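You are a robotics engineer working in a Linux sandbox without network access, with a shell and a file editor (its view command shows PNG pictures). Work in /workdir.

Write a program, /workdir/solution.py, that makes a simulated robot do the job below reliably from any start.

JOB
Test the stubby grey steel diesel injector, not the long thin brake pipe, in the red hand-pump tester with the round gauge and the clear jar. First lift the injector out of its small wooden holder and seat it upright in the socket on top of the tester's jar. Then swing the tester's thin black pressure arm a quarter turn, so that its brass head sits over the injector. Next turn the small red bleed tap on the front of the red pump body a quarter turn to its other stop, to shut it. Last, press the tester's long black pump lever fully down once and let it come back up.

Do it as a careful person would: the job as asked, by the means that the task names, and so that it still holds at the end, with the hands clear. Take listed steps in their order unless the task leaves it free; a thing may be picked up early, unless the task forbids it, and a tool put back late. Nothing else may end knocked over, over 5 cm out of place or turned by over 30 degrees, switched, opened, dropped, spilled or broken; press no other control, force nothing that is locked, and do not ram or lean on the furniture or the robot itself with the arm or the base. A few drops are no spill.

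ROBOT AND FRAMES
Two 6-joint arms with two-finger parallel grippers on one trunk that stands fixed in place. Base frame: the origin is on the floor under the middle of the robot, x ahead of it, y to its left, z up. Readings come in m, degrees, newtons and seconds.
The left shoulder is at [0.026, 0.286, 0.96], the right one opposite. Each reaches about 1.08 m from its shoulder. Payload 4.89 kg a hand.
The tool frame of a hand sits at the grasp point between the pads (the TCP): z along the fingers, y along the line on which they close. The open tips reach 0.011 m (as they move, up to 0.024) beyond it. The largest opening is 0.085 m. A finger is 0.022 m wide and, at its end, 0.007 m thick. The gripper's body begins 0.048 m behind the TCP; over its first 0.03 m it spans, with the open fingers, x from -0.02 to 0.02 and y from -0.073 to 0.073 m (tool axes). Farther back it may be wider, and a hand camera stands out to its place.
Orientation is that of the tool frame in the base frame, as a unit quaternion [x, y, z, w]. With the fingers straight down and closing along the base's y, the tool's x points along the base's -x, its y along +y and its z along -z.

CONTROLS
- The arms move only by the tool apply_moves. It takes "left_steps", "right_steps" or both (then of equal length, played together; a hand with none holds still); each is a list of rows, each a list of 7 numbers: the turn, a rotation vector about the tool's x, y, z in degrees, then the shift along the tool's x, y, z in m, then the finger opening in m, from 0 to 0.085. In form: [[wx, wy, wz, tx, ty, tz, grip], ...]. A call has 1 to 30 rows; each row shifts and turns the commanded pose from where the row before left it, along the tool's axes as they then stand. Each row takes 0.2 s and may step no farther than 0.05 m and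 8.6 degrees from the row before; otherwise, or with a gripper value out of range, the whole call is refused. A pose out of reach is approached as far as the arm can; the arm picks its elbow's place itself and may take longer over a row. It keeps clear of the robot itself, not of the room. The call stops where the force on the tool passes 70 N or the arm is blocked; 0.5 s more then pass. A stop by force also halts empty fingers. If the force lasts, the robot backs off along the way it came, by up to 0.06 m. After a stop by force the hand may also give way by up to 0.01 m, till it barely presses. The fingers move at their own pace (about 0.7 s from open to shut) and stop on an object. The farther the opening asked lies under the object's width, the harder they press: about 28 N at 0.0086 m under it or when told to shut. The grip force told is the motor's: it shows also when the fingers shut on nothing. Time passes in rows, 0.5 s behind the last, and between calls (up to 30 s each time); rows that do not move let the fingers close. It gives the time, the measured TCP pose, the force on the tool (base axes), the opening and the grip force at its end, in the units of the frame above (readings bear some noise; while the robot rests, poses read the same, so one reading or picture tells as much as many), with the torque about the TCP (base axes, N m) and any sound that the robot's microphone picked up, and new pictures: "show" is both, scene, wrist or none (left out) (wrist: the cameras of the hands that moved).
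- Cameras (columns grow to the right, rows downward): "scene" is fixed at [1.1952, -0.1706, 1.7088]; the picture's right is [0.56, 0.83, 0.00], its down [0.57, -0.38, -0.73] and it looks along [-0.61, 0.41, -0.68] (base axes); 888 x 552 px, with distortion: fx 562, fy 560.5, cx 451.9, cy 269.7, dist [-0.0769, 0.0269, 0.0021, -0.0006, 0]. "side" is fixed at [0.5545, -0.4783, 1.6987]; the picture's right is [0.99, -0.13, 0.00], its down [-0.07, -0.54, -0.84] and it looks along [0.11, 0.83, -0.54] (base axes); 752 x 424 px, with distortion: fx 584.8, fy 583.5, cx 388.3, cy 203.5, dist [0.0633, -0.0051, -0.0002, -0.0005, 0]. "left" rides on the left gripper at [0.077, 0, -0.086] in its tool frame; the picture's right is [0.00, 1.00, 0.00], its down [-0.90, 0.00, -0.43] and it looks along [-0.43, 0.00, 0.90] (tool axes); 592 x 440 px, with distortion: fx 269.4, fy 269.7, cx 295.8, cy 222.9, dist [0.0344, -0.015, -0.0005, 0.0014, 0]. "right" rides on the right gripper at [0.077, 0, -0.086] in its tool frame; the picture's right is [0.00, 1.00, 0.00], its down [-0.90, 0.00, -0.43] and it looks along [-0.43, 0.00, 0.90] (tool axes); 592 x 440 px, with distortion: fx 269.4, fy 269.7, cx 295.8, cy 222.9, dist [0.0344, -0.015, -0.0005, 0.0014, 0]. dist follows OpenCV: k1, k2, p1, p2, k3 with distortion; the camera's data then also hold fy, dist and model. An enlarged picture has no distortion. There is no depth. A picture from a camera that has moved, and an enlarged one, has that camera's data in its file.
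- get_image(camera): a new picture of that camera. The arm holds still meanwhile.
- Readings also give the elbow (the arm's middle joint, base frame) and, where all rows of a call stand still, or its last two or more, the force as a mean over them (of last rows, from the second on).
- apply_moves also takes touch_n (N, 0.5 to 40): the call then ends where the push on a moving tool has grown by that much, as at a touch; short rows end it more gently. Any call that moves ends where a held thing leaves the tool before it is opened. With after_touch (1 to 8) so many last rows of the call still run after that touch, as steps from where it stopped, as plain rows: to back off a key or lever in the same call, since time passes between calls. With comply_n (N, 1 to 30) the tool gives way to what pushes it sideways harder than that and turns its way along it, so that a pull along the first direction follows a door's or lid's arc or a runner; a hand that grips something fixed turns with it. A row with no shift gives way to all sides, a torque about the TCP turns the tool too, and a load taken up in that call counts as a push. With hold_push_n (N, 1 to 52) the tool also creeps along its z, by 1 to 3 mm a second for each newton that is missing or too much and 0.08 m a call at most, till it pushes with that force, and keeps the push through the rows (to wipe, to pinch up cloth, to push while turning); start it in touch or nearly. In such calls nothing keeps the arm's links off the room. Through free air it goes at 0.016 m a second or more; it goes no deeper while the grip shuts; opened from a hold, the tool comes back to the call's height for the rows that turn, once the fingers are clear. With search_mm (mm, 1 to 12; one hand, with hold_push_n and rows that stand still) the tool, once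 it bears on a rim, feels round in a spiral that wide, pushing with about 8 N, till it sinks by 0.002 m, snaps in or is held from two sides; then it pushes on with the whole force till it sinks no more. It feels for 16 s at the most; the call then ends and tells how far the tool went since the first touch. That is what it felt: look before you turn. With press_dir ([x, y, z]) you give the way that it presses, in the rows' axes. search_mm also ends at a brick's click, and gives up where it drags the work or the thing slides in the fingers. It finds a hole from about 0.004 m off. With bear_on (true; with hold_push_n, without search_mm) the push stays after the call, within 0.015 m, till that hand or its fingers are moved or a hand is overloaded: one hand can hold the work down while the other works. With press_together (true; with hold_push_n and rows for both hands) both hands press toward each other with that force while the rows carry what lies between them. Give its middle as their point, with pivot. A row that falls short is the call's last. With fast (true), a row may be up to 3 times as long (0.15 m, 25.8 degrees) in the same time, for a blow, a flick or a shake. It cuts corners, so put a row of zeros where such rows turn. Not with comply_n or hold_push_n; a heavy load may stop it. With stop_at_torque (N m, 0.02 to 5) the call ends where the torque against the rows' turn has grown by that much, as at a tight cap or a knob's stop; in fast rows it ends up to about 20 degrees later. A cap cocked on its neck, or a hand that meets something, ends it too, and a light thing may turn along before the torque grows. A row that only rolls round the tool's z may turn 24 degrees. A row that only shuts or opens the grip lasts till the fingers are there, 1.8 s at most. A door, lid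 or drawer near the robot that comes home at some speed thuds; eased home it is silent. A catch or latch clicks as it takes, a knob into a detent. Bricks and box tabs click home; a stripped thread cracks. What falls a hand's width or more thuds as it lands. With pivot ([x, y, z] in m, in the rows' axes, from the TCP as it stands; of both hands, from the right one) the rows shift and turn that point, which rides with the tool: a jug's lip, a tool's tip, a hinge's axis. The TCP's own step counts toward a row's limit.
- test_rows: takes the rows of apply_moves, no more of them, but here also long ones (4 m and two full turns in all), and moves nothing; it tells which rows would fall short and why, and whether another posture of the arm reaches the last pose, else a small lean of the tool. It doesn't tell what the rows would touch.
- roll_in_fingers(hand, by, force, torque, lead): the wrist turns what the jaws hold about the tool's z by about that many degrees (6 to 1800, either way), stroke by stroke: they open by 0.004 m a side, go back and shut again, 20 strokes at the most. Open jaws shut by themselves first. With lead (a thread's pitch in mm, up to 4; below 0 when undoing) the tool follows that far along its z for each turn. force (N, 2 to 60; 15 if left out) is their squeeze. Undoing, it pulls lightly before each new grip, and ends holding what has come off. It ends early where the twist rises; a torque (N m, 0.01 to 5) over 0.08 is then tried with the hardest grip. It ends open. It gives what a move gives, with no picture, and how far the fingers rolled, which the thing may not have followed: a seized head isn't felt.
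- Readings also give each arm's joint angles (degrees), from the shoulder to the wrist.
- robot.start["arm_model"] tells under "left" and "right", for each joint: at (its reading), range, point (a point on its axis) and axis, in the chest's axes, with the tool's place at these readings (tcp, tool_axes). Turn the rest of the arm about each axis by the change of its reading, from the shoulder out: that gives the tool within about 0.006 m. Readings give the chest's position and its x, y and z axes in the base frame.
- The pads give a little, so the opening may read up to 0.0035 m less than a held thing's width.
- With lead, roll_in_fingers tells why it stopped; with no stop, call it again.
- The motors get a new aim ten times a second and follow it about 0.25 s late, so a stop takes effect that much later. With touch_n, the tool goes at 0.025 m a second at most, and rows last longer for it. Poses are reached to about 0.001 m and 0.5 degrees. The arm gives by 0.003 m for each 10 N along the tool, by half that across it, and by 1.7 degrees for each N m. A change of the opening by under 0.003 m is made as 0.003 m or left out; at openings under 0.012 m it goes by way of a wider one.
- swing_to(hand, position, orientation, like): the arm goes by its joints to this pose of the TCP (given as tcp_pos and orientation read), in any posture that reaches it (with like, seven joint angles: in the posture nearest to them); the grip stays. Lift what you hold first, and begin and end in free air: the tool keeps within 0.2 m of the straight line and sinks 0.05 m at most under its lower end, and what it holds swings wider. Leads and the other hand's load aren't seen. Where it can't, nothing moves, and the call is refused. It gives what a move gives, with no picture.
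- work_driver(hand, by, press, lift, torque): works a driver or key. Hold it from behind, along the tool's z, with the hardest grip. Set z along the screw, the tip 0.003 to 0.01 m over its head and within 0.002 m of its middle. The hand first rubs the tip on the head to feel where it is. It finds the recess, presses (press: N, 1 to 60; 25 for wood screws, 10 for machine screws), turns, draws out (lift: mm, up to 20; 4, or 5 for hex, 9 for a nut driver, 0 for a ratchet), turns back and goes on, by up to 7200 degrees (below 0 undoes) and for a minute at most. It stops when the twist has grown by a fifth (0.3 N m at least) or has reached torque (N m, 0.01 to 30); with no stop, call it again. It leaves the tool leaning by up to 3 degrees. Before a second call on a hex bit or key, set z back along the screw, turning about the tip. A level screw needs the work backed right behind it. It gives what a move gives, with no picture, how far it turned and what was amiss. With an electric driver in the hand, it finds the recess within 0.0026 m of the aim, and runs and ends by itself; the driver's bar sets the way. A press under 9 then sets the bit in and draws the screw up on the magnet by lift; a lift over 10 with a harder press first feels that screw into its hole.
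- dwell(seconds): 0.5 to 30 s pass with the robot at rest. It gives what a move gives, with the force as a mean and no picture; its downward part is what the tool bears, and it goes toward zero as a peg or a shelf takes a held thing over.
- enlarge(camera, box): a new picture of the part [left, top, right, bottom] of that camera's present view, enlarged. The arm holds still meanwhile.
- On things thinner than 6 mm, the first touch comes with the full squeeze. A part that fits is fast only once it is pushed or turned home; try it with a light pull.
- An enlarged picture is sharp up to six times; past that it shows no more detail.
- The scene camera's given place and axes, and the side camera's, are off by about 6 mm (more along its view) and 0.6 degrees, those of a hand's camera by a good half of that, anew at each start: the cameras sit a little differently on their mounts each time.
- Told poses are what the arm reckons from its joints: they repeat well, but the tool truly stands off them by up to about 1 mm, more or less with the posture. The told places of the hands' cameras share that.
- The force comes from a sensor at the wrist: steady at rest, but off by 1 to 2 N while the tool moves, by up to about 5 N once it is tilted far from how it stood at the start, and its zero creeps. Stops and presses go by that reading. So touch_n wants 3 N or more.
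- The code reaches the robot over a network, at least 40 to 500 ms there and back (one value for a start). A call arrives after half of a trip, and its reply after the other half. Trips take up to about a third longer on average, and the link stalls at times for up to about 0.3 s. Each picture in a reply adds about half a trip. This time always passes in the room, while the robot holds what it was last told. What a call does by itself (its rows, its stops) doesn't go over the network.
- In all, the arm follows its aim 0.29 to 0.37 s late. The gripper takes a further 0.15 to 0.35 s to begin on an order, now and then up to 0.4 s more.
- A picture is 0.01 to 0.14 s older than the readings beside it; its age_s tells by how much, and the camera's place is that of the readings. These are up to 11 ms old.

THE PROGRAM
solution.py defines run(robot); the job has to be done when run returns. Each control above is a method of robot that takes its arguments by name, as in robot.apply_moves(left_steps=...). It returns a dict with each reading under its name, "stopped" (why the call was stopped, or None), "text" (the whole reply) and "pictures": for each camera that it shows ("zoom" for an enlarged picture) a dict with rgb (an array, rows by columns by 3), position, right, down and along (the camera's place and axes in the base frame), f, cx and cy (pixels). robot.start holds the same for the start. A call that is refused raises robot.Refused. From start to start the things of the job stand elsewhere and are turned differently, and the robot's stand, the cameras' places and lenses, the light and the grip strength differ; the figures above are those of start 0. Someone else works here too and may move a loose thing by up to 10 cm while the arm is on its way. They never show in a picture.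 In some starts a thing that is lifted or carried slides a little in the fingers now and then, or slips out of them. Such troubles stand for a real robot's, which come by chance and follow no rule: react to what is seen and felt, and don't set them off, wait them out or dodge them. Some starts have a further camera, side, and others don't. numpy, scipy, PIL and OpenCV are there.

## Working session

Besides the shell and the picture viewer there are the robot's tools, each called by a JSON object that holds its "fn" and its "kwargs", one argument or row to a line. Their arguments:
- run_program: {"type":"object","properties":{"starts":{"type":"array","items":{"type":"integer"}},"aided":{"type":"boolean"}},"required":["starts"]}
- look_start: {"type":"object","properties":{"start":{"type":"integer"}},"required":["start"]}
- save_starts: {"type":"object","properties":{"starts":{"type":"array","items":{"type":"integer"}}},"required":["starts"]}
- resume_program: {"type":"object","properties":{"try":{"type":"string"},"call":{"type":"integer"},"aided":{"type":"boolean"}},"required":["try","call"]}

Start 0 reads:
time: 0.0
left_tcp_pos: [0.3235, 0.2148, 1.3154]
left_orientation: [0.0, 1.0, 0.0, 0.0]
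left_ft_force: [0.0, 0.0, 0.0]
left_moment: [0.0, 0.0, 0.0]
left_grip_width: 0.0853
left_grasp_force: 0.0
left_joint angles: [14.3, -18.4, 0.0, 78.7, 60.3, 90.0, 14.3]
left_elbow: [-0.0719, 0.4459, 1.3629]
right_tcp_pos: [0.3843, -0.0572, 1.2802]
right_orientation: [0.001, 1.0, 0.0, 0.001]
right_ft_force: [0.0, 0.0, 0.0]
right_moment: [0.0, 0.0, 0.0]
right_grip_width: 0.0853
right_grasp_force: 0.2
right_joint angles: [32.2, 0.0, 0.0, 69.5, 69.6, 90.1, 32.3]
right_elbow: [0.057, -0.4139, 1.385]
chest position: [0.0, -0.0, 0.9599]
chest axes: [[1.0, 0.0, 0.0], [0.0, 1.0, 0.0], [0.0, 0.0, 1.0]]
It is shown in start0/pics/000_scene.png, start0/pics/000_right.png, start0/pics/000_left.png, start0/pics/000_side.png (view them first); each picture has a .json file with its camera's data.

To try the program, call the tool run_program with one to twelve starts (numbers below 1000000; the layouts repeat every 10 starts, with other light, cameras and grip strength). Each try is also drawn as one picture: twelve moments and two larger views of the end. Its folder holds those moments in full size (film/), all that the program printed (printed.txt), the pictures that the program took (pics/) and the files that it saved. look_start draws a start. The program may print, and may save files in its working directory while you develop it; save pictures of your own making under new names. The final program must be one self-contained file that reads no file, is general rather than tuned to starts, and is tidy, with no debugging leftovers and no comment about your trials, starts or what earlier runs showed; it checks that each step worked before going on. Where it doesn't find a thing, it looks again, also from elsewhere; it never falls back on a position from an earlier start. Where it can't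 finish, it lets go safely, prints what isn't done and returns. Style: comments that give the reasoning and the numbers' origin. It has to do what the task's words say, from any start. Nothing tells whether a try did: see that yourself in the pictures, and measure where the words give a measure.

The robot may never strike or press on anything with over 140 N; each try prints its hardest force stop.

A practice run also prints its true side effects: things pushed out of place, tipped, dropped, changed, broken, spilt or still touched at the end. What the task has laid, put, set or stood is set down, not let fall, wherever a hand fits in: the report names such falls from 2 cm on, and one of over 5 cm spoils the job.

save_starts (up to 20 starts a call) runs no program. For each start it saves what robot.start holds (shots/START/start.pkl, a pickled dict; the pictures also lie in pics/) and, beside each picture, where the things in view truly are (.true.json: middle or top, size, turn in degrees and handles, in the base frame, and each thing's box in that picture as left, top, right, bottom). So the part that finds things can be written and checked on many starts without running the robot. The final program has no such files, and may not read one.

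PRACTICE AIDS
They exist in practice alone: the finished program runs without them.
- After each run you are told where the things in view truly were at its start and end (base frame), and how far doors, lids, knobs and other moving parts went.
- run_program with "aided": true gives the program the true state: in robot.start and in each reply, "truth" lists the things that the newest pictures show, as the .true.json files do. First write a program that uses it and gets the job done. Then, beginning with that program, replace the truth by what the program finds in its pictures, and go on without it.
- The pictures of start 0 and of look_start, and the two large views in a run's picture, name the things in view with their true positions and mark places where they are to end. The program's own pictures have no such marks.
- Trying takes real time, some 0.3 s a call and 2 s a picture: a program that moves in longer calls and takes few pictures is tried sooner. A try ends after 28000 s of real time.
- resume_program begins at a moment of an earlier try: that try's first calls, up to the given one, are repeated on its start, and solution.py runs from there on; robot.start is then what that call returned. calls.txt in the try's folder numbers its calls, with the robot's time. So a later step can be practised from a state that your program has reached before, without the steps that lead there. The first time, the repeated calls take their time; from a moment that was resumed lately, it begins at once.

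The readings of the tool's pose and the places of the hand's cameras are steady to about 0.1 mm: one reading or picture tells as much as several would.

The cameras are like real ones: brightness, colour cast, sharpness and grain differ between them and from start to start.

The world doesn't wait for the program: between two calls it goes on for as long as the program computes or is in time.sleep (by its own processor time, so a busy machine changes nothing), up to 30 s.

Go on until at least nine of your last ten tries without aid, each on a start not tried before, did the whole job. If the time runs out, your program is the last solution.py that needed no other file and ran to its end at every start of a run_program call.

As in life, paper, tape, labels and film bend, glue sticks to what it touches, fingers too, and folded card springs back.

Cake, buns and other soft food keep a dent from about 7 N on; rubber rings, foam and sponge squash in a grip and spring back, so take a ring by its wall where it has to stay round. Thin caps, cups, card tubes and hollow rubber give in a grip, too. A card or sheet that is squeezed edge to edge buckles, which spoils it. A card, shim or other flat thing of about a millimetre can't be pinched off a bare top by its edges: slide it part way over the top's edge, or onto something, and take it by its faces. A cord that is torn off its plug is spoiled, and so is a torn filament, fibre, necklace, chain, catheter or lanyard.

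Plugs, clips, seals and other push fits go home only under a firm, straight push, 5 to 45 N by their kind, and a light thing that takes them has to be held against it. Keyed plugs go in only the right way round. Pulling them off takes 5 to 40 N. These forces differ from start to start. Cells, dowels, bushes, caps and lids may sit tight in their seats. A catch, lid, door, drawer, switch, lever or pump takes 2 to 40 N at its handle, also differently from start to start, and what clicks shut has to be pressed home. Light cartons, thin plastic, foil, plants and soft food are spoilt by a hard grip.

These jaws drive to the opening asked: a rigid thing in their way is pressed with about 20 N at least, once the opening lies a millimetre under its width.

```bash
cd /workdir; ls -laR . | head -50; cat start0/pics/*.json; nproc; free -g; python3 -c "import numpy,scipy,cv2;print(numpy.__version__,scipy.__version__,cv2.__version__)"; pip list 2>/dev/null
```

```text
.:
total 16
drwxr-xr-x  4 agent agent 4096 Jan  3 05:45 .
drwxr-xr-x 22 root  root  4096 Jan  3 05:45 ..
drwxr-xr-x  2 agent agent 4096 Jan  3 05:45 pics
drwxr-xr-x  3 agent agent 4096 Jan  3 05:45 start0

./pics:
total 8
drwxr-xr-x 2 agent agent 4096 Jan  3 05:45 .
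drwxr-xr-x 4 agent agent 4096 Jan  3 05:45 ..

./start0:
total 12
drwxr-xr-x 3 agent agent 4096 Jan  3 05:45 .
drwxr-xr-x 4 agent agent 4096 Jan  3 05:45 ..
drwxr-xr-x 2 agent agent 4096 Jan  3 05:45 pics

./start0/pics:
total 1888
drwxr-xr-x 2 agent agent   4096 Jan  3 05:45 .
drwxr-xr-x 3 agent agent   4096 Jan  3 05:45 ..
-rw-r--r-- 1 agent agent    274 Jan  1  1970 000_left.json
-rw-r--r-- 1 agent agent 318899 Jan  1  1970 000_left.png
-rw-r--r-- 1 agent agent    275 Jan  1  1970 000_right.json
-rw-r--r-- 1 agent agent 393530 Jan  1  1970 000_right.png
-rw-r--r-- 1 agent agent    277 Jan  1  1970 000_scene.json
-rw-r--r-- 1 agent agent 693899 Jan  1  1970 000_scene.png
-rw-r--r-- 1 agent agent    278 Jan  1  1970 000_side.json
-rw-r--r-- 1 agent agent 492476 Jan  1  1970 000_side.png
{"position": [0.2473, 0.2158, 1.4013], "right": [-0.0001, 1.0, -0.001], "down": [0.9032, 0.0005, 0.4293], "along": [0.4293, -0.0008, -0.9032], "f": 269.4, "cx": 295.8, "cy": 222.9, "fy": 269.7, "dist": [0.0344, -0.015, -0.0005, 0.0014, 0], "model": "radial", "age_s": 0.104}{"position": [0.3067, -0.057, 1.3657], "right": [0.0012, 1.0, -0.0013], "down": [0.9025, -0.0005, 0.4307], "along": [0.4307, -0.0016, -0.9025], "f": 269.4, "cx": 295.8, "cy": 222.9, "fy": 269.7, "dist": [0.0344, -0.015, -0.0005, 0.0014, 0], "model": "radial", "age_s": 0.104}{"position": [1.1952, -0.1706, 1.7088], "right": [0.5558, 0.8313, 0.0], "down": [0.5662, -0.3786, -0.7322], "along": [-0.6087, 0.4069, -0.6811], "f": 562.0, "cx": 451.9, "cy": 269.7, "fy": 560.5, "dist": [-0.0769, 0.0269, 0.0021, -0.0006, 0], "model": "radial", "age_s": 0.102}{"position": [0.5545, -0.4783, 1.6987], "right": [0.9912, -0.1326, 0.0], "down": [-0.0716, -0.5356, -0.8414], "along": [0.1115, 0.834, -0.5403], "f": 584.8, "cx": 388.3, "cy":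 203.5, "fy": 583.5, "dist": [0.0633, -0.0051, -0.0002, -0.0005, 0], "model": "radial", "age_s": 0.125}2
               total        used        free      shared  buff/cache   available
Mem:               3           0           3           0           0           3
Swap:              0           0           0
2.3.5 1.16.1 4.12.0
```

View /workdir/start0/pics/000_scene.png

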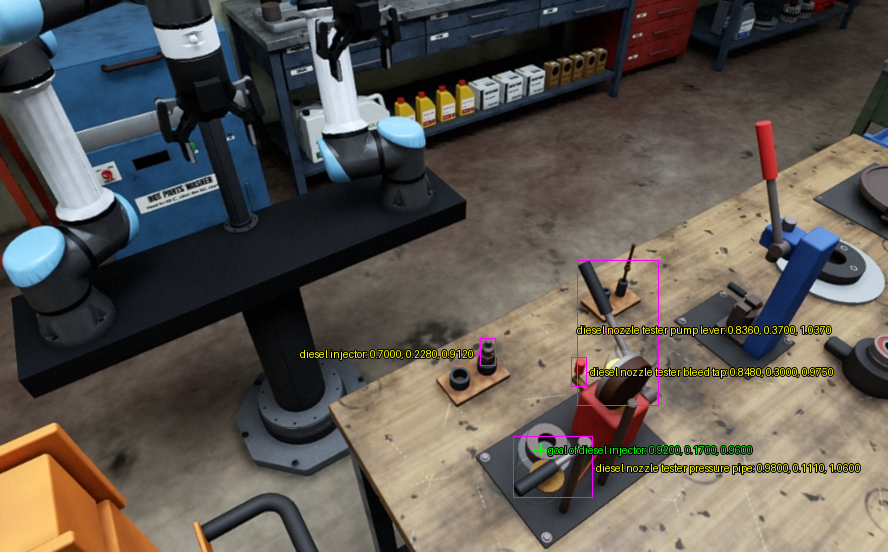

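View /workdir/start0/pics/000_side.png

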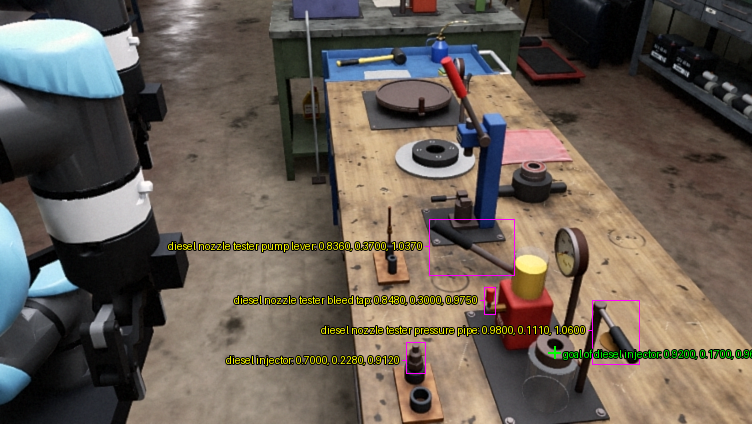

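View /workdir/start0/pics/000_left.png

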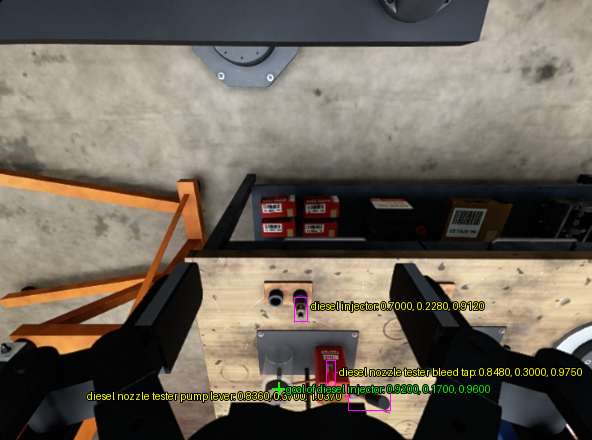

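View /workdir/start0/pics/000_right.png

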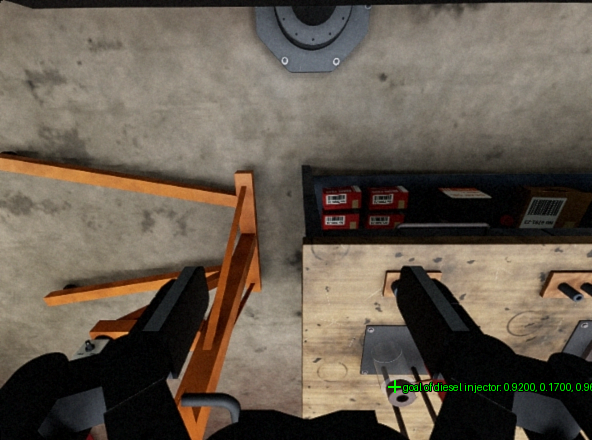

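{"fn": "save_starts", "kwargs": {
  "starts": [0,1,2,3,4,5,6,7,8,9,10,11,12,13,14,15,16,17,18,19]
}}

```text
shots/0: start.pkl, pics/000_scene.true.json, pics/000_right.true.json, pics/000_left.true.json, pics/000_side.true.json
shots/1: start.pkl, pics/000_scene.true.json, pics/000_right.true.json, pics/000_left.true.json, pics/000_side.true.json
shots/2: start.pkl, pics/000_scene.true.json, pics/000_right.true.json, pics/000_left.true.json, pics/000_side.true.json
shots/3: start.pkl, pics/000_scene.true.json, pics/000_right.true.json, pics/000_left.true.json, pics/000_side.true.json
shots/4: start.pkl, pics/000_scene.true.json, pics/000_right.true.json, pics/000_left.true.json, pics/000_side.true.json
shots/5: start.pkl, pics/000_scene.true.json, pics/000_right.true.json, pics/000_left.true.json, pics/000_side.true.json
shots/6: start.pkl, pics/000_scene.true.json, pics/000_right.true.json, pics/000_left.true.json, pics/000_side.true.json
shots/7: start.pkl, pics/000_scene.true.json, pics/000_right.true.json, pics/000_left.true.json, pics/000_side.true.json
shots/8: start.pkl, pics/000_scene.true.json, pics/000_right.true.json, pics/000_left.true.json, pics/000_side.true.json
shots/9: start.pkl, pics/000_scene.true.json, pics/000_right.true.json, pics/000_left.true.json, pics/000_side.true.json
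shots/10: start.pkl, pics/000_scene.true.json, pics/000_right.true.json, pics/000_left.true.json, pics/000_side.true.json
shots/11: start.pkl, pics/000_scene.true.json, pics/000_right.true.json, pics/000_left.true.json, pics/000_side.true.json
shots/12: start.pkl, pics/000_scene.true.json, pics/000_right.true.json, pics/000_left.true.json, pics/000_side.true.json
shots/13: start.pkl, pics/000_scene.true.json, pics/000_right.true.json, pics/000_left.true.json, pics/000_side.true.json
shots/14: start.pkl, pics/000_scene.true.json, pics/000_right.true.json, pics/000_left.true.json, pics/000_side.true.json
shots/15: start.pkl, pics/000_scene.true.json, pics/000_right.true.json, pics/000_left.true.json, pics/000_side.true.json
shots/16: start.pkl, pics/000_scene.true.json, pics/000_right.true.json, pics/000_left.true.json, pics/000_side.true.json
shots/17: start.pkl, pics/000_scene.true.json, pics/000_right.true.json, pics/000_left.true.json, pics/000_side.true.json
shots/18: start.pkl, pics/000_scene.true.json, pics/000_right.true.json, pics/000_left.true.json, pics/000_side.true.json
shots/19: start.pkl, pics/000_scene.true.json, pics/000_right.true.json, pics/000_left.true.json, pics/000_side.true.json
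```

```bash
cd /workdir; ls shots/0/pics; python3 -m json.tool shots/0/pics/000_scene.true.json | tr -d ' \n'; echo; python3 -c "
import pickle
s=pickle.load(open('shots/0/start.pkl','rb'))
for k,v in s.items():
    if k=='pictures':
        for c,p in v.items(): print(c,{a:(b if a!='rgb' else b.shape) for a,b in p.items()})
    else: print(k,repr(v))
"
for i in $(seq 0 19); do echo $i; cat shots/$i/pics/000_scene.true.json; echo; done
```

```text
000_left.json
000_left.png
000_left.true.json
000_right.json
000_right.png
000_right.true.json
000_scene.json
000_scene.png
000_scene.true.json
000_side.json
000_side.png
000_side.true.json
{"time_s":0.0,"things":[{"name":"dieselinjector","centre":[0.7,0.228,0.912],"size":[0.029,0.025,0.08],"yaw":0.0,"tilt":0,"foot_top_z":[0.872,0.952],"box":[480,338,495,365]},{"name":"dieselnozzletesterholder","top":[0.92,0.17,0.96],"size":[0.027,0.027],"yaw":-90.0},{"name":"dieselnozzletesterpressurepipe","centre":[0.98,0.111,1.06],"handles":[[0.98,0.09,1.06]],"moves":"turns","axis":[0.0,0.0,-1.0],"pivot":[0.98,0.17,1.06],"now":0.0,"shut_open":[0.0,90.0],"box":[513,436,592,497]},{"name":"dieselnozzletesterbleedtap","centre":[0.848,0.3,0.975],"handles":[[0.848,0.3,0.986]],"moves":"turns","axis":[-1.0,0.0,0.0],"pivot":[0.848,0.3,0.95],"now":90.0,"shut_open":[0.0,90.0],"box":[571,357,586,386]},{"name":"dieselnozzletesterpumplever","centre":[0.836,0.37,1.037],"handles":[[0.786,0.373,1.073]],"moves":"turns","axis":[0.0,-1.0,0.0],"pivot":[0.94,0.365,0.96],"now":-0.0,"shut_open":[0.0,35.0],"box":[577,260,658,405]}]}
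stopped None
text 'time: 0.0\nleft_tcp_pos: [0.3235, 0.2148, 1.3154]\nleft_orientation: [0.0, 1.0, 0.0, 0.0]\nleft_ft_force: [0.0, 0.0, 0.0]\nleft_moment: [0.0, 0.0, 0.0]\nleft_grip_width: 0.0853\nleft_grasp_force: 0.0\nleft_joint angles: [14.3, -18.4, 0.0, 78.7, 60.3, 90.0, 14.3]\nleft_elbow: [-0.0719, 0.4459, 1.3629]\nright_tcp_pos: [0.3843, -0.0572, 1.2802]\nright_orientation: [0.001, 1.0, 0.0, 0.001]\nright_ft_force: [0.0, 0.0, 0.0]\nright_moment: [0.0, 0.0, 0.0]\nright_grip_width: 0.0853\nright_grasp_force: 0.2\nright_joint angles: [32.2, 0.0, 0.0, 69.5, 69.6, 90.1, 32.3]\nright_elbow: [0.057, -0.4139, 1.385]\nchest position: [0.0, -0.0, 0.9599]\nchest axes: [[1.0, 0.0, 0.0], [0.0, 1.0, 0.0], [0.0, 0.0, 1.0]]'
time 0.0
left_tcp_pos [0.3235, 0.2148, 1.3154]
left_orientation [0.0, 1.0, 0.0, 0.0]
left_ft_force [0.0, 0.0, 0.0]
left_moment [0.0, 0.0, 0.0]
left_grip_width 0.0853
left_grasp_force 0.0
left_joint angles [14.3, -18.4, 0.0, 78.7, 60.3, 90.0, 14.3]
left_elbow [-0.0719, 0.4459, 1.3629]
right_tcp_pos [0.3843, -0.0572, 1.2802]
right_orientation [0.001, 1.0, 0.0, 0.001]
right_ft_force [0.0, 0.0, 0.0]
right_moment [0.0, 0.0, 0.0]
right_grip_width 0.0853
right_grasp_force 0.2
right_joint angles [32.2, 0.0, 0.0, 69.5, 69.6, 90.1, 32.3]
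right_elbow [0.057, -0.4139, 1.385]
chest position [0.0, -0.0, 0.9599]
chest axes [[1.0, 0.0, 0.0], [0.0, 1.0, 0.0], [0.0, 0.0, 1.0]]
scene {'position': array([ 1.1952, -0.1706,  1.7088]), 'right': array([0.5558, 0.8313, 0.    ]), 'down': array([ 0.5662, -0.3786, -0.7322]), 'along': array([-0.6087,  0.4069, -0.6811]), 'f': 562.0, 'cx': 451.9, 'cy': 269.7, 'fy': 560.5, 'dist': array([-0.0769,  0.0269,  0.0021, -0.0006,  0.    ]), 'model': 'radial', 'age_s': 0.102, 'rgb': (552, 888, 3)}
right {'position': array([ 0.3067, -0.057 ,  1.3657]), 'right': array([ 0.0012,  1.    , -0.0013]), 'down': array([ 9.025e-01, -5.000e-04,  4.307e-01]), 'along': array([ 0.4307, -0.0016, -0.9025]), 'f': 269.4, 'cx': 295.8, 'cy': 222.9, 'fy': 269.7, 'dist': array([ 0.0344, -0.015 , -0.0005,  0.0014,  0.    ]), 'model': 'radial', 'age_s': 0.104, 'rgb': (440, 592, 3)}
left {'position': array([0.2473, 0.2158, 1.4013]), 'right': array([-1.e-04,  1.e+00, -1.e-03]), 'down': array([9.032e-01, 5.000e-04, 4.293e-01]), 'along': array([ 4.293e-01, -8.000e-04, -9.032e-01]), 'f': 269.4, 'cx': 295.8, 'cy': 222.9, 'fy': 269.7, 'dist': array([ 0.0344, -0.015 , -0.0005,  0.0014,  0.    ]), 'model': 'radial', 'age_s': 0.104, 'rgb': (440, 592, 3)}
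side {'position': array([ 0.5545, -0.4783,  1.6987]), 'right': array([ 0.9912, -0.1326,  0.    ]), 'down': array([-0.0716, -0.5356, -0.8414]), 'along': array([ 0.1115,  0.834 , -0.5403]), 'f': 584.8, 'cx': 388.3, 'cy': 203.5, 'fy': 583.5, 'dist': array([ 0.0633, -0.0051, -0.0002, -0.0005,  0.    ]), 'model': 'radial', 'age_s': 0.125, 'rgb': (424, 752, 3)}
arm_model {'left': {'at': [14.27, -18.43, 0.0, 78.74, 60.27, 90.01, 14.26], 'range': [[-170.0, 170.0], [-95.0, 112.0], [0.0, 0.0], [2.0, 164.0], [-66.0, 273.0], [-170.0, 170.0], [-175.0, 175.0]], 'point': [[0.06, 0.42, 0.0], [0.026, 0.2863, 0.0], [0.026, 0.2863, 0.0], [-0.0719, 0.4463, 0.4032], [0.2581, 0.3624, 0.5973], [0.2268, 0.2393, 0.5973], [0.3236, 0.2147, 0.4973]], 'axis': [[0.0, 0.0, -1.0], [0.2465, 0.9691, 0.0], [0.0, 0.0, 0.0], [0.2465, 0.9691, 0.0], [-0.2465, -0.9691, 0.0], [0.9691, -0.2465, -0.0008], [0.0007, -0.0003, 1.0]], 'slides': [False, False, False, False, False, False, False], 'tcp': [0.3235, 0.2147, 0.3552], 'tool_axes': [[-1.0, 0.0002, 0.0007], [0.0002, 1.0, 0.0003], [-0.0007, 0.0003, -1.0]]}, 'right': {'at': [32.24, 0.04, 0.0, 69.48, 69.56, 90.05, 32.33], 'range': [[-170.0, 170.0], [-95.0, 112.0], [0.0, 0.0], [2.0, 164.0], [-66.0, 273.0], [-170.0, 170.0], [-175.0, 175.0]], 'point': [[0.06, -0.42, 0.0], [-0.0136, -0.3033, 0.0], [-0.0136, -0.3033, 0.0], [0.0565, -0.4139, 0.425], [0.3671, -0.218, 0.5621], [0.2994, -0.1106, 0.5621], [0.3841, -0.0573, 0.4622]], 'axis': [[0.0, 0.0, 1.0], [-0.5335, 0.8458, 0.0], [0.0, 0.0, 0.0], [-0.5335, 0.8458, 0.0], [0.5335, -0.8458, 0.0], [-0.8458, -0.5335, -0.0006], [0.001, -0.0005, -1.0]], 'slides': [False, False, False, False, False, False, False], 'tcp': [0.3842, -0.0574, 0.3201], 'tool_axes': [[-1.0, 0.0016, -0.001], [0.0016, 1.0, -0.0005], [0.001, -0.0005, -1.0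]]}}
0
{"time_s": 0.0, "things": [{"name": "diesel injector", "centre": [0.7, 0.228, 0.912], "size": [0.029, 0.025, 0.08], "yaw": 0.0, "tilt": 0, "foot_top_z": [0.872, 0.952], "box": [480, 338, 495, 365]}, {"name": "diesel nozzle tester holder", "top": [0.92, 0.17, 0.96], "size": [0.027, 0.027], "yaw": -90.0}, {"name": "diesel nozzle tester pressure pipe", "centre": [0.98, 0.111, 1.06], "handles": [[0.98, 0.09, 1.06]], "moves": "turns", "axis": [0.0, 0.0, -1.0], "pivot": [0.98, 0.17, 1.06], "now": 0.0, "shut_open": [0.0, 90.0], "box": [513, 436, 592, 497]}, {"name": "diesel nozzle tester bleed tap", "centre": [0.848, 0.3, 0.975], "handles": [[0.848, 0.3, 0.986]], "moves": "turns", "axis": [-1.0, 0.0, 0.0], "pivot": [0.848, 0.3, 0.95], "now": 90.0, "shut_open": [0.0, 90.0], "box": [571, 357, 586, 386]}, {"name": "diesel nozzle tester pump lever", "centre": [0.836, 0.37, 1.037], "handles": [[0.786, 0.373, 1.073]], "moves": "turns", "axis": [0.0, -1.0, 0.0], "pivot": [0.94, 0.365, 0.96], "now": -0.0, "shut_open": [0.0, 35.0], "box": [577, 260, 658, 405]}]}
1
{"time_s": 0.0, "things": [{"name": "diesel injector", "centre": [0.624, 0.058, 0.912], "size": [0.029, 0.025, 0.08], "yaw": -45.0, "tilt": 0, "foot_top_z": [0.872, 0.952], "box": [442, 328, 459, 356]}, {"name": "diesel nozzle tester holder", "top": [0.771, -0.106, 0.96], "size": [0.027, 0.027], "yaw": -135.0}, {"name": "diesel nozzle tester pressure pipe", "centre": [0.771, -0.19, 1.06], "handles": [[0.757, -0.205, 1.06]], "moves": "turns", "axis": [0.0, 0.0, -1.0], "pivot": [0.813, -0.148, 1.06], "now": 0.0, "shut_open": [0.0, 90.0], "box": [336, 458, 434, 482]}, {"name": "diesel nozzle tester bleed tap", "centre": [0.812, 0.037, 0.975], "handles": [[0.812, 0.037, 0.986]], "moves": "turns", "axis": [-0.71, 0.71, 0.0],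 "pivot": [0.812, 0.037, 0.95], "now": 90.0, "shut_open": [0.0, 90.0], "box": [517, 400, 531, 420]}, {"name": "diesel nozzle tester pump lever", "centre": [0.853, 0.096, 1.037], "handles": [[0.82, 0.132, 1.073]], "moves": "turns", "axis": [-0.71, -0.71, 0.0], "pivot": [0.923, 0.018, 0.96], "now": -0.0, "shut_open": [0.0, 35.0], "box": [561, 311, 595, 491]}]}
2
{"time_s": 0.0, "things": [{"name": "diesel injector", "centre": [0.65, 0.274, 0.912], "size": [0.029, 0.025, 0.08], "yaw": 0.0, "tilt": 0, "foot_top_z": [0.872, 0.952], "box": [487, 310, 502, 334]}, {"name": "diesel nozzle tester holder", "top": [0.87, 0.17, 0.96], "size": [0.027, 0.027], "yaw": -90.0}, {"name": "diesel nozzle tester pressure pipe", "centre": [0.93, 0.111, 1.06], "handles": [[0.93, 0.09, 1.06]], "moves": "turns", "axis": [0.0, 0.0, -1.0], "pivot": [0.93, 0.17, 1.06], "now": 0.0, "shut_open": [0.0, 90.0], "box": [512, 437, 582, 500]}, {"name": "diesel nozzle tester bleed tap", "centre": [0.798, 0.3, 0.975], "handles": [[0.798, 0.3, 0.986]], "moves": "turns", "axis": [-1.0, 0.0, 0.0], "pivot": [0.798, 0.3, 0.95], "now": 90.0, "shut_open": [0.0, 90.0], "box": [556, 345, 571, 365]}, {"name": "diesel nozzle tester pump lever", "centre": [0.786, 0.37, 1.037], "handles": [[0.736, 0.373, 1.073]], "moves": "turns", "axis": [0.0, -1.0, 0.0], "pivot": [0.89, 0.365, 0.96], "now": -0.0, "shut_open": [0.0, 35.0], "box": [561, 253, 636, 385]}]}
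3
{"time_s": 0.0, "things": [{"name": "diesel injector", "centre": [0.749, 0.1, 0.912], "size": [0.029, 0.025, 0.08], "yaw": 0.0, "tilt": 0, "foot_top_z": [0.872, 0.952], "box": [368, 346, 387, 375]}, {"name": "diesel nozzle tester holder", "top": [0.92, 0.17, 0.96], "size": [0.027, 0.027], "yaw": -90.0}, {"name": "diesel nozzle tester pressure pipe", "centre": [0.98, 0.111, 1.06], "handles": [[0.98, 0.09, 1.06]], "moves": "turns", "axis": [0.0, 0.0, -1.0], "pivot": [0.98, 0.17, 1.06], "now": 0.0, "shut_open": [0.0, 90.0], "box": [209, 338, 238, 406]}, {"name": "diesel nozzle tester bleed tap", "centre": [0.848, 0.3, 0.975], "handles": [[0.848, 0.3, 0.986]], "moves": "turns", "axis": [-1.0, 0.0, 0.0], "pivot": [0.848, 0.3, 0.95], "now": 90.0, "shut_open": [0.0, 90.0], "box": [358, 451, 373, 480]}, {"name": "diesel nozzle tester pump lever", "centre": [0.836, 0.37, 1.037], "handles": [[0.786, 0.373, 1.073]], "moves": "turns", "axis": [0.0, -1.0, 0.0], "pivot": [0.94, 0.365, 0.96], "now": -0.0, "shut_open": [0.0, 35.0], "box": [307, 424, 459, 556]}]}
4
{"time_s": 0.0, "things": [{"name": "diesel injector", "centre": [0.61, 0.026, 0.912], "size": [0.029, 0.025, 0.08], "yaw": -45.0, "tilt": 0, "foot_top_z": [0.872, 0.952], "box": [486, 365, 508, 394]}, {"name": "diesel nozzle tester holder", "top": [0.841, -0.106, 0.96], "size": [0.027, 0.027], "yaw": -135.0}, {"name": "diesel nozzle tester pressure pipe", "centre": [0.842, -0.19, 1.06], "handles": [[0.827, -0.205, 1.06]], "moves": "turns", "axis": [0.0, 0.0, -1.0], "pivot": [0.884, -0.148, 1.06], "now": 0.0, "shut_open": [0.0, 90.0], "box": [262, 233, 314, 301]}, {"name": "diesel nozzle tester bleed tap", "centre": [0.882, 0.037, 0.975], "handles": [[0.882, 0.037, 0.986]], "moves": "turns", "axis": [-0.71, 0.71, 0.0], "pivot":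 [0.882, 0.037, 0.95], "now": 90.0, "shut_open": [0.0, 90.0], "box": [307, 421, 326, 448]}, {"name": "diesel nozzle tester pump lever", "centre": [0.924, 0.095, 1.037], "handles": [[0.89, 0.132, 1.073]], "moves": "turns", "axis": [-0.71, -0.71, 0.0], "pivot": [0.993, 0.018, 0.96], "now": -0.0, "shut_open": [0.0, 35.0], "box": [222, 442, 349, 489]}]}
5
{"time_s": 0.0, "things": [{"name": "diesel injector", "centre": [0.678, 0.113, 0.912], "size": [0.029, 0.025, 0.08], "yaw": -45.0, "tilt": 0, "foot_top_z": [0.872, 0.952], "box": [430, 379, 452, 415]}, {"name": "diesel nozzle tester holder", "top": [0.841, -0.035, 0.96], "size": [0.027, 0.027], "yaw": -135.0}, {"name": "diesel nozzle tester pressure pipe", "centre": [0.842, -0.119, 1.06], "handles": [[0.828, -0.134, 1.06]], "moves": "turns", "axis": [0.0, 0.0, -1.0], "pivot": [0.884, -0.077, 1.06], "now": 0.0, "shut_open": [0.0, 90.0], "box": [233, 277, 255, 319]}, {"name": "diesel nozzle tester bleed tap", "centre": [0.882, 0.108, 0.975], "handles": [[0.882, 0.108, 0.986]], "moves": "turns", "axis": [-0.71, 0.71, 0.0], "pivot": [0.882, 0.108, 0.95], "now": 90.0, "shut_open": [0.0, 90.0], "box": [313, 435, 329, 462]}, {"name": "diesel nozzle tester pump lever", "centre": [0.924, 0.166, 1.037], "handles": [[0.89, 0.203, 1.073]], "moves": "turns", "axis": [-0.71, -0.71, 0.0], "pivot": [0.993, 0.089, 0.96], "now": -0.0, "shut_open": [0.0, 35.0], "box": [225, 426, 398, 521]}]}
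6
{"time_s": 0.0, "things": [{"name": "diesel injector", "centre": [0.555, -0.413, 0.912], "size": [0.029, 0.025, 0.08], "yaw": -45.0, "tilt": 0, "foot_top_z": [0.872, 0.952], "box": [381, 344, 397, 370]}, {"name": "diesel nozzle tester holder", "top": [0.736, -0.495, 0.96], "size": [0.027, 0.027], "yaw": -135.0}, {"name": "diesel nozzle tester pressure pipe", "centre": [0.736, -0.579, 1.06], "handles": [[0.722, -0.594, 1.06]], "moves": "turns", "axis": [0.0, 0.0, -1.0], "pivot": [0.778, -0.537, 1.06], "now": 0.0, "shut_open": [0.0, 90.0], "box": [229, 357, 267, 422]}, {"name": "diesel nozzle tester bleed tap", "centre": [0.777, -0.352, 0.975], "handles": [[0.777, -0.352, 0.986]], "moves": "turns", "axis": [-0.71, 0.71, 0.0], "pivot": [0.777, -0.352, 0.95], "now": 90.0, "shut_open": [0.0, 90.0], "box": [381, 450, 394, 474]}, {"name": "diesel nozzle tester pump lever", "centre": [0.818, -0.293, 1.037], "handles": [[0.784, -0.256, 1.073]], "moves": "turns", "axis": [-0.71, -0.71, 0.0], "pivot": [0.888, -0.371, 0.96], "now": -0.0, "shut_open": [0.0, 35.0], "box": [343, 421, 477, 549]}]}
7
{"time_s": 0.0, "things": [{"name": "diesel injector", "centre": [0.583, 0.1, 0.912], "size": [0.029, 0.025, 0.08], "yaw": 0.0, "tilt": 0, "foot_top_z": [0.872, 0.952], "box": [384, 307, 398, 329]}, {"name": "diesel nozzle tester holder", "top": [0.87, 0.17, 0.96], "size": [0.027, 0.027], "yaw": -90.0}, {"name": "diesel nozzle tester pressure pipe", "centre": [0.93, 0.111, 1.06], "handles": [[0.93, 0.09, 1.06]], "moves": "turns", "axis": [0.0, 0.0, -1.0], "pivot": [0.93, 0.17, 1.06], "now": 0.0, "shut_open": [0.0, 90.0], "box": [405, 451, 487, 487]}, {"name": "diesel nozzle tester bleed tap", "centre": [0.798, 0.3, 0.975], "handles": [[0.798, 0.3, 0.986]], "moves": "turns", "axis": [-1.0,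 0.0, 0.0], "pivot": [0.798, 0.3, 0.95], "now": 90.0, "shut_open": [0.0, 90.0], "box": [519, 369, 532, 385]}, {"name": "diesel nozzle tester pump lever", "centre": [0.786, 0.37, 1.037], "handles": [[0.736, 0.373, 1.073]], "moves": "turns", "axis": [0.0, -1.0, 0.0], "pivot": [0.89, 0.365, 0.96], "now": -0.0, "shut_open": [0.0, 35.0], "box": [550, 283, 590, 430]}]}
8
{"time_s": 0.0, "things": [{"name": "diesel injector", "centre": [0.7, 0.206, 0.912], "size": [0.029, 0.025, 0.08], "yaw": 0.0, "tilt": 0, "foot_top_z": [0.872, 0.952], "box": [485, 343, 503, 368]}, {"name": "diesel nozzle tester holder", "top": [0.92, 0.17, 0.96], "size": [0.027, 0.027], "yaw": -90.0}, {"name": "diesel nozzle tester pressure pipe", "centre": [0.98, 0.111, 1.06], "handles": [[0.98, 0.09, 1.06]], "moves": "turns", "axis": [0.0, 0.0, -1.0], "pivot": [0.98, 0.17, 1.06], "now": 0.0, "shut_open": [0.0, 90.0], "box": [610, 426, 663, 506]}, {"name": "diesel nozzle tester bleed tap", "centre": [0.848, 0.3, 0.975], "handles": [[0.848, 0.3, 0.986]], "moves": "turns", "axis": [-1.0, 0.0, 0.0], "pivot": [0.848, 0.3, 0.95], "now": 90.0, "shut_open": [0.0, 90.0], "box": [594, 335, 610, 360]}, {"name": "diesel nozzle tester pump lever", "centre": [0.836, 0.37, 1.037], "handles": [[0.786, 0.373, 1.073]], "moves": "turns", "axis": [0.0, -1.0, 0.0], "pivot": [0.94, 0.365, 0.96], "now": -0.0, "shut_open": [0.0, 35.0], "box": [582, 239, 675, 350]}]}
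9
{"time_s": 0.0, "things": [{"name": "diesel injector", "centre": [0.598, -0.038, 0.912], "size": [0.029, 0.025, 0.08], "yaw": -45.0, "tilt": 0, "foot_top_z": [0.872, 0.952], "box": [430, 324, 447, 349]}, {"name": "diesel nozzle tester holder", "top": [0.771, -0.176, 0.96], "size": [0.027, 0.027], "yaw": -135.0}, {"name": "diesel nozzle tester pressure pipe", "centre": [0.772, -0.261, 1.06], "handles": [[0.757, -0.275, 1.06]], "moves": "turns", "axis": [0.0, 0.0, -1.0], "pivot": [0.813, -0.219, 1.06], "now": 0.0, "shut_open": [0.0, 90.0], "box": [442, 452, 535, 497]}, {"name": "diesel nozzle tester bleed tap", "centre": [0.812, -0.034, 0.975], "handles": [[0.812, -0.034, 0.986]], "moves": "turns", "axis": [-0.71, 0.71, 0.0], "pivot": [0.812, -0.034, 0.95], "now": 90.0, "shut_open": [0.0, 90.0], "box": [557, 358, 573, 378]}, {"name": "diesel nozzle tester pump lever", "centre": [0.853, 0.025, 1.037], "handles": [[0.82, 0.062, 1.073]], "moves": "turns", "axis": [-0.71, -0.71, 0.0], "pivot": [0.923, -0.053, 0.96], "now": -0.0, "shut_open": [0.0, 35.0], "box": [588, 257, 641, 423]}]}
10
{"time_s": 0.0, "things": [{"name": "diesel injector", "centre": [0.7, 0.228, 0.912], "size": [0.029, 0.025, 0.08], "yaw": 0.0, "tilt": 0, "foot_top_z": [0.872, 0.952], "box": [392, 393, 412, 420]}, {"name": "diesel nozzle tester holder", "top": [0.92, 0.17, 0.96], "size": [0.027, 0.027], "yaw": -90.0}, {"name": "diesel nozzle tester pressure pipe", "centre": [0.98, 0.111, 1.06], "handles": [[0.98, 0.09, 1.06]], "moves": "turns", "axis": [0.0, 0.0, -1.0], "pivot": [0.98, 0.17, 1.06], "now": 0.0, "shut_open": [0.0, 90.0], "box": [190, 289, 211, 356]}, {"name": "diesel nozzle tester bleed tap", "centre": [0.848, 0.3, 0.975], "handles": [[0.848, 0.3, 0.986]], "moves": "turns", "axis": [-1.0, 0.0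, 0.0], "pivot": [0.848, 0.3, 0.95], "now": 90.0, "shut_open": [0.0, 90.0], "box": [294, 438, 312, 462]}, {"name": "diesel nozzle tester pump lever", "centre": [0.836, 0.37, 1.037], "handles": [[0.786, 0.373, 1.073]], "moves": "turns", "axis": [0.0, -1.0, 0.0], "pivot": [0.94, 0.365, 0.96], "now": -0.0, "shut_open": [0.0, 35.0], "box": [229, 450, 371, 519]}]}
11
{"time_s": 0.0, "things": [{"name": "diesel injector", "centre": [0.624, 0.058, 0.912], "size": [0.029, 0.025, 0.08], "yaw": -45.0, "tilt": 0, "foot_top_z": [0.872, 0.952], "box": [455, 335, 473, 365]}, {"name": "diesel nozzle tester holder", "top": [0.771, -0.106, 0.96], "size": [0.027, 0.027], "yaw": -135.0}, {"name": "diesel nozzle tester pressure pipe", "centre": [0.771, -0.19, 1.06], "handles": [[0.757, -0.205, 1.06]], "moves": "turns", "axis": [0.0, 0.0, -1.0], "pivot": [0.813, -0.148, 1.06], "now": 0.0, "shut_open": [0.0, 90.0], "box": [556, 415, 627, 489]}, {"name": "diesel nozzle tester bleed tap", "centre": [0.812, 0.037, 0.975], "handles": [[0.812, 0.037, 0.986]], "moves": "turns", "axis": [-0.71, 0.71, 0.0], "pivot": [0.812, 0.037, 0.95], "now": 90.0, "shut_open": [0.0, 90.0], "box": [581, 327, 597, 355]}, {"name": "diesel nozzle tester pump lever", "centre": [0.853, 0.096, 1.037], "handles": [[0.82, 0.132, 1.073]], "moves": "turns", "axis": [-0.71, -0.71, 0.0], "pivot": [0.923, 0.018, 0.96], "now": -0.0, "shut_open": [0.0, 35.0], "box": [575, 221, 674, 364]}]}
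12
{"time_s": 0.0, "things": [{"name": "diesel injector", "centre": [0.65, 0.274, 0.912], "size": [0.029, 0.025, 0.08], "yaw": 0.0, "tilt": 0, "foot_top_z": [0.872, 0.952], "box": [489, 382, 510, 415]}, {"name": "diesel nozzle tester holder", "top": [0.87, 0.17, 0.96], "size": [0.027, 0.027], "yaw": -90.0}, {"name": "diesel nozzle tester pressure pipe", "centre": [0.93, 0.111, 1.06], "handles": [[0.93, 0.09, 1.06]], "moves": "turns", "axis": [0.0, 0.0, -1.0], "pivot": [0.93, 0.17, 1.06], "now": 0.0, "shut_open": [0.0, 90.0], "box": [710, 406, 741, 496]}, {"name": "diesel nozzle tester bleed tap", "centre": [0.798, 0.3, 0.975], "handles": [[0.798, 0.3, 0.986]], "moves": "turns", "axis": [-1.0, 0.0, 0.0], "pivot": [0.798, 0.3, 0.95], "now": 90.0, "shut_open": [0.0, 90.0], "box": [596, 357, 611, 390]}, {"name": "diesel nozzle tester pump lever", "centre": [0.786, 0.37, 1.037], "handles": [[0.736, 0.373, 1.073]], "moves": "turns", "axis": [0.0, -1.0, 0.0], "pivot": [0.89, 0.365, 0.96], "now": -0.0, "shut_open": [0.0, 35.0], "box": [542, 263, 641, 344]}]}
13
{"time_s": 0.0, "things": [{"name": "diesel injector", "centre": [0.749, 0.1, 0.912], "size": [0.029, 0.025, 0.08], "yaw": 0.0, "tilt": 0, "foot_top_z": [0.872, 0.952], "box": [514, 451, 537, 487]}, {"name": "diesel nozzle tester holder", "top": [0.92, 0.17, 0.96], "size": [0.027, 0.027], "yaw": -90.0}, {"name": "diesel nozzle tester pressure pipe", "centre": [0.98, 0.111, 1.06], "handles": [[0.98, 0.09, 1.06]], "moves": "turns", "axis": [0.0, 0.0, -1.0], "pivot": [0.98, 0.17, 1.06], "now": 0.0, "shut_open": [0.0, 90.0], "box": [707, 390, 729, 468]}, {"name": "diesel nozzle tester bleed tap", "centre": [0.848, 0.3, 0.975], "handles": [[0.848, 0.3, 0.986]], "moves": "turns", "axis": [-1.0, 0.0, 0.0], "pivot": [0.848, 0.3,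 0.95], "now": 90.0, "shut_open": [0.0, 90.0], "box": [607, 347, 621, 379]}, {"name": "diesel nozzle tester pump lever", "centre": [0.836, 0.37, 1.037], "handles": [[0.786, 0.373, 1.073]], "moves": "turns", "axis": [0.0, -1.0, 0.0], "pivot": [0.94, 0.365, 0.96], "now": -0.0, "shut_open": [0.0, 35.0], "box": [563, 256, 651, 338]}]}
14
{"time_s": 0.0, "things": [{"name": "diesel injector", "centre": [0.61, 0.026, 0.912], "size": [0.029, 0.025, 0.08], "yaw": -45.0, "tilt": 0, "foot_top_z": [0.872, 0.952], "box": [430, 327, 446, 352]}, {"name": "diesel nozzle tester holder", "top": [0.841, -0.106, 0.96], "size": [0.027, 0.027], "yaw": -135.0}, {"name": "diesel nozzle tester pressure pipe", "centre": [0.842, -0.19, 1.06], "handles": [[0.828, -0.205, 1.06]], "moves": "turns", "axis": [0.0, 0.0, -1.0], "pivot": [0.884, -0.148, 1.06], "now": 0.0, "shut_open": [0.0, 90.0], "box": [368, 468, 457, 495]}, {"name": "diesel nozzle tester bleed tap", "centre": [0.882, 0.037, 0.975], "handles": [[0.882, 0.037, 0.986]], "moves": "turns", "axis": [-0.71, 0.71, 0.0], "pivot": [0.882, 0.037, 0.95], "now": 90.0, "shut_open": [0.0, 90.0], "box": [538, 421, 551, 439]}, {"name": "diesel nozzle tester pump lever", "centre": [0.924, 0.096, 1.037], "handles": [[0.89, 0.133, 1.073]], "moves": "turns", "axis": [-0.71, -0.71, 0.0], "pivot": [0.993, 0.018, 0.96], "now": -0.0, "shut_open": [0.0, 35.0], "box": [575, 341, 613, 509]}]}
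15
{"time_s": 0.0, "things": [{"name": "diesel injector", "centre": [0.678, 0.112, 0.912], "size": [0.029, 0.025, 0.08], "yaw": -45.0, "tilt": 0, "foot_top_z": [0.872, 0.952], "box": [474, 347, 490, 376]}, {"name": "diesel nozzle tester holder", "top": [0.841, -0.035, 0.96], "size": [0.027, 0.027], "yaw": -135.0}, {"name": "diesel nozzle tester pressure pipe", "centre": [0.842, -0.12, 1.06], "handles": [[0.827, -0.134, 1.06]], "moves": "turns", "axis": [0.0, 0.0, -1.0], "pivot": [0.884, -0.078, 1.06], "now": 0.0, "shut_open": [0.0, 90.0], "box": [532, 445, 616, 503]}, {"name": "diesel nozzle tester bleed tap", "centre": [0.882, 0.107, 0.975], "handles": [[0.882, 0.107, 0.986]], "moves": "turns", "axis": [-0.71, 0.71, 0.0], "pivot": [0.882, 0.107, 0.95], "now": 90.0, "shut_open": [0.0, 90.0], "box": [602, 360, 619, 387]}, {"name": "diesel nozzle tester pump lever", "centre": [0.924, 0.166, 1.037], "handles": [[0.89, 0.203, 1.073]], "moves": "turns", "axis": [-0.71, -0.71, 0.0], "pivot": [0.993, 0.088, 0.96], "now": -0.0, "shut_open": [0.0, 35.0], "box": [617, 258, 692, 415]}]}
16
{"time_s": 0.0, "things": [{"name": "diesel injector", "centre": [0.555, -0.413, 0.912], "size": [0.029, 0.025, 0.08], "yaw": -45.0, "tilt": 0, "foot_top_z": [0.872, 0.952], "box": [448, 390, 467, 418]}, {"name": "diesel nozzle tester holder", "top": [0.736, -0.495, 0.96], "size": [0.027, 0.027], "yaw": -135.0}, {"name": "diesel nozzle tester pressure pipe", "centre": [0.736, -0.579, 1.06], "handles": [[0.722, -0.594, 1.06]], "moves": "turns", "axis": [0.0, 0.0, -1.0], "pivot": [0.778, -0.537, 1.06], "now": 0.0, "shut_open": [0.0, 90.0], "box": [578, 421, 642, 496]}, {"name": "diesel nozzle tester bleed tap", "centre": [0.777, -0.352, 0.975], "handles": [[0.777, -0.352, 0.986]], "moves": "turns",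 "axis": [-0.71, 0.71, 0.0], "pivot": [0.777, -0.352, 0.95], "now": 90.0, "shut_open": [0.0, 90.0], "box": [588, 335, 603, 361]}, {"name": "diesel nozzle tester pump lever", "centre": [0.818, -0.293, 1.037], "handles": [[0.784, -0.256, 1.073]], "moves": "turns", "axis": [-0.71, -0.71, 0.0], "pivot": [0.888, -0.371, 0.96], "now": -0.0, "shut_open": [0.0, 35.0], "box": [579, 235, 650, 332]}]}
17
{"time_s": 0.0, "things": [{"name": "diesel injector", "centre": [0.583, 0.1, 0.912], "size": [0.029, 0.025, 0.08], "yaw": 0.0, "tilt": 0, "foot_top_z": [0.872, 0.952], "box": [382, 290, 399, 315]}, {"name": "diesel nozzle tester holder", "top": [0.87, 0.17, 0.96], "size": [0.027, 0.027], "yaw": -90.0}, {"name": "diesel nozzle tester pressure pipe", "centre": [0.93, 0.111, 1.06], "handles": [[0.93, 0.09, 1.06]], "moves": "turns", "axis": [0.0, 0.0, -1.0], "pivot": [0.93, 0.17, 1.06], "now": 0.0, "shut_open": [0.0, 90.0], "box": [357, 454, 454, 478]}, {"name": "diesel nozzle tester bleed tap", "centre": [0.798, 0.3, 0.975], "handles": [[0.798, 0.3, 0.986]], "moves": "turns", "axis": [-1.0, 0.0, 0.0], "pivot": [0.798, 0.3, 0.95], "now": 90.0, "shut_open": [0.0, 90.0], "box": [516, 377, 530, 396]}, {"name": "diesel nozzle tester pump lever", "centre": [0.786, 0.37, 1.037], "handles": [[0.736, 0.373, 1.073]], "moves": "turns", "axis": [0.0, -1.0, 0.0], "pivot": [0.89, 0.365, 0.96], "now": -0.0, "shut_open": [0.0, 35.0], "box": [563, 286, 586, 456]}]}
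18
{"time_s": 0.0, "things": [{"name": "diesel injector", "centre": [0.7, 0.206, 0.912], "size": [0.029, 0.025, 0.08], "yaw": 0.0, "tilt": 0, "foot_top_z": [0.872, 0.952], "box": [464, 312, 479, 335]}, {"name": "diesel nozzle tester holder", "top": [0.92, 0.17, 0.96], "size": [0.027, 0.027], "yaw": -90.0}, {"name": "diesel nozzle tester pressure pipe", "centre": [0.98, 0.111, 1.06], "handles": [[0.98, 0.09, 1.06]], "moves": "turns", "axis": [0.0, 0.0, -1.0], "pivot": [0.98, 0.17, 1.06], "now": 0.0, "shut_open": [0.0, 90.0], "box": [496, 428, 572, 487]}, {"name": "diesel nozzle tester bleed tap", "centre": [0.848, 0.3, 0.975], "handles": [[0.848, 0.3, 0.986]], "moves": "turns", "axis": [-1.0, 0.0, 0.0], "pivot": [0.848, 0.3, 0.95], "now": 90.0, "shut_open": [0.0, 90.0], "box": [560, 335, 575, 358]}, {"name": "diesel nozzle tester pump lever", "centre": [0.836, 0.37, 1.037], "handles": [[0.786, 0.373, 1.073]], "moves": "turns", "axis": [0.0, -1.0, 0.0], "pivot": [0.94, 0.365, 0.96], "now": -0.0, "shut_open": [0.0, 35.0], "box": [572, 241, 641, 381]}]}
19
{"time_s": 0.0, "things": [{"name": "diesel injector", "centre": [0.598, -0.038, 0.912], "size": [0.029, 0.025, 0.08], "yaw": -45.0, "tilt": 0, "foot_top_z": [0.872, 0.952], "box": [462, 336, 478, 359]}, {"name": "diesel nozzle tester holder", "top": [0.771, -0.176, 0.96], "size": [0.027, 0.027], "yaw": -135.0}, {"name": "diesel nozzle tester pressure pipe", "centre": [0.772, -0.261, 1.06], "handles": [[0.757, -0.275, 1.06]], "moves": "turns", "axis": [0.0, 0.0, -1.0], "pivot": [0.813, -0.219, 1.06], "now": 0.0, "shut_open": [0.0, 90.0], "box": [301, 317, 330, 376]}, {"name": "diesel nozzle tester bleed tap", "centre": [0.812, -0.034, 0.975], "handles": [[0.812, -0.034, 0.986]], "moves": "turns", "axis": [-0.71, 0.71, 0.0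], "pivot": [0.812, -0.034, 0.95], "now": 90.0, "shut_open": [0.0, 90.0], "box": [422, 418, 432, 440]}, {"name": "diesel nozzle tester pump lever", "centre": [0.853, 0.025, 1.037], "handles": [[0.82, 0.062, 1.073]], "moves": "turns", "axis": [-0.71, -0.71, 0.0], "pivot": [0.923, -0.053, 0.96], "now": -0.0, "shut_open": [0.0, 35.0], "box": [381, 405, 505, 496]}]}
```

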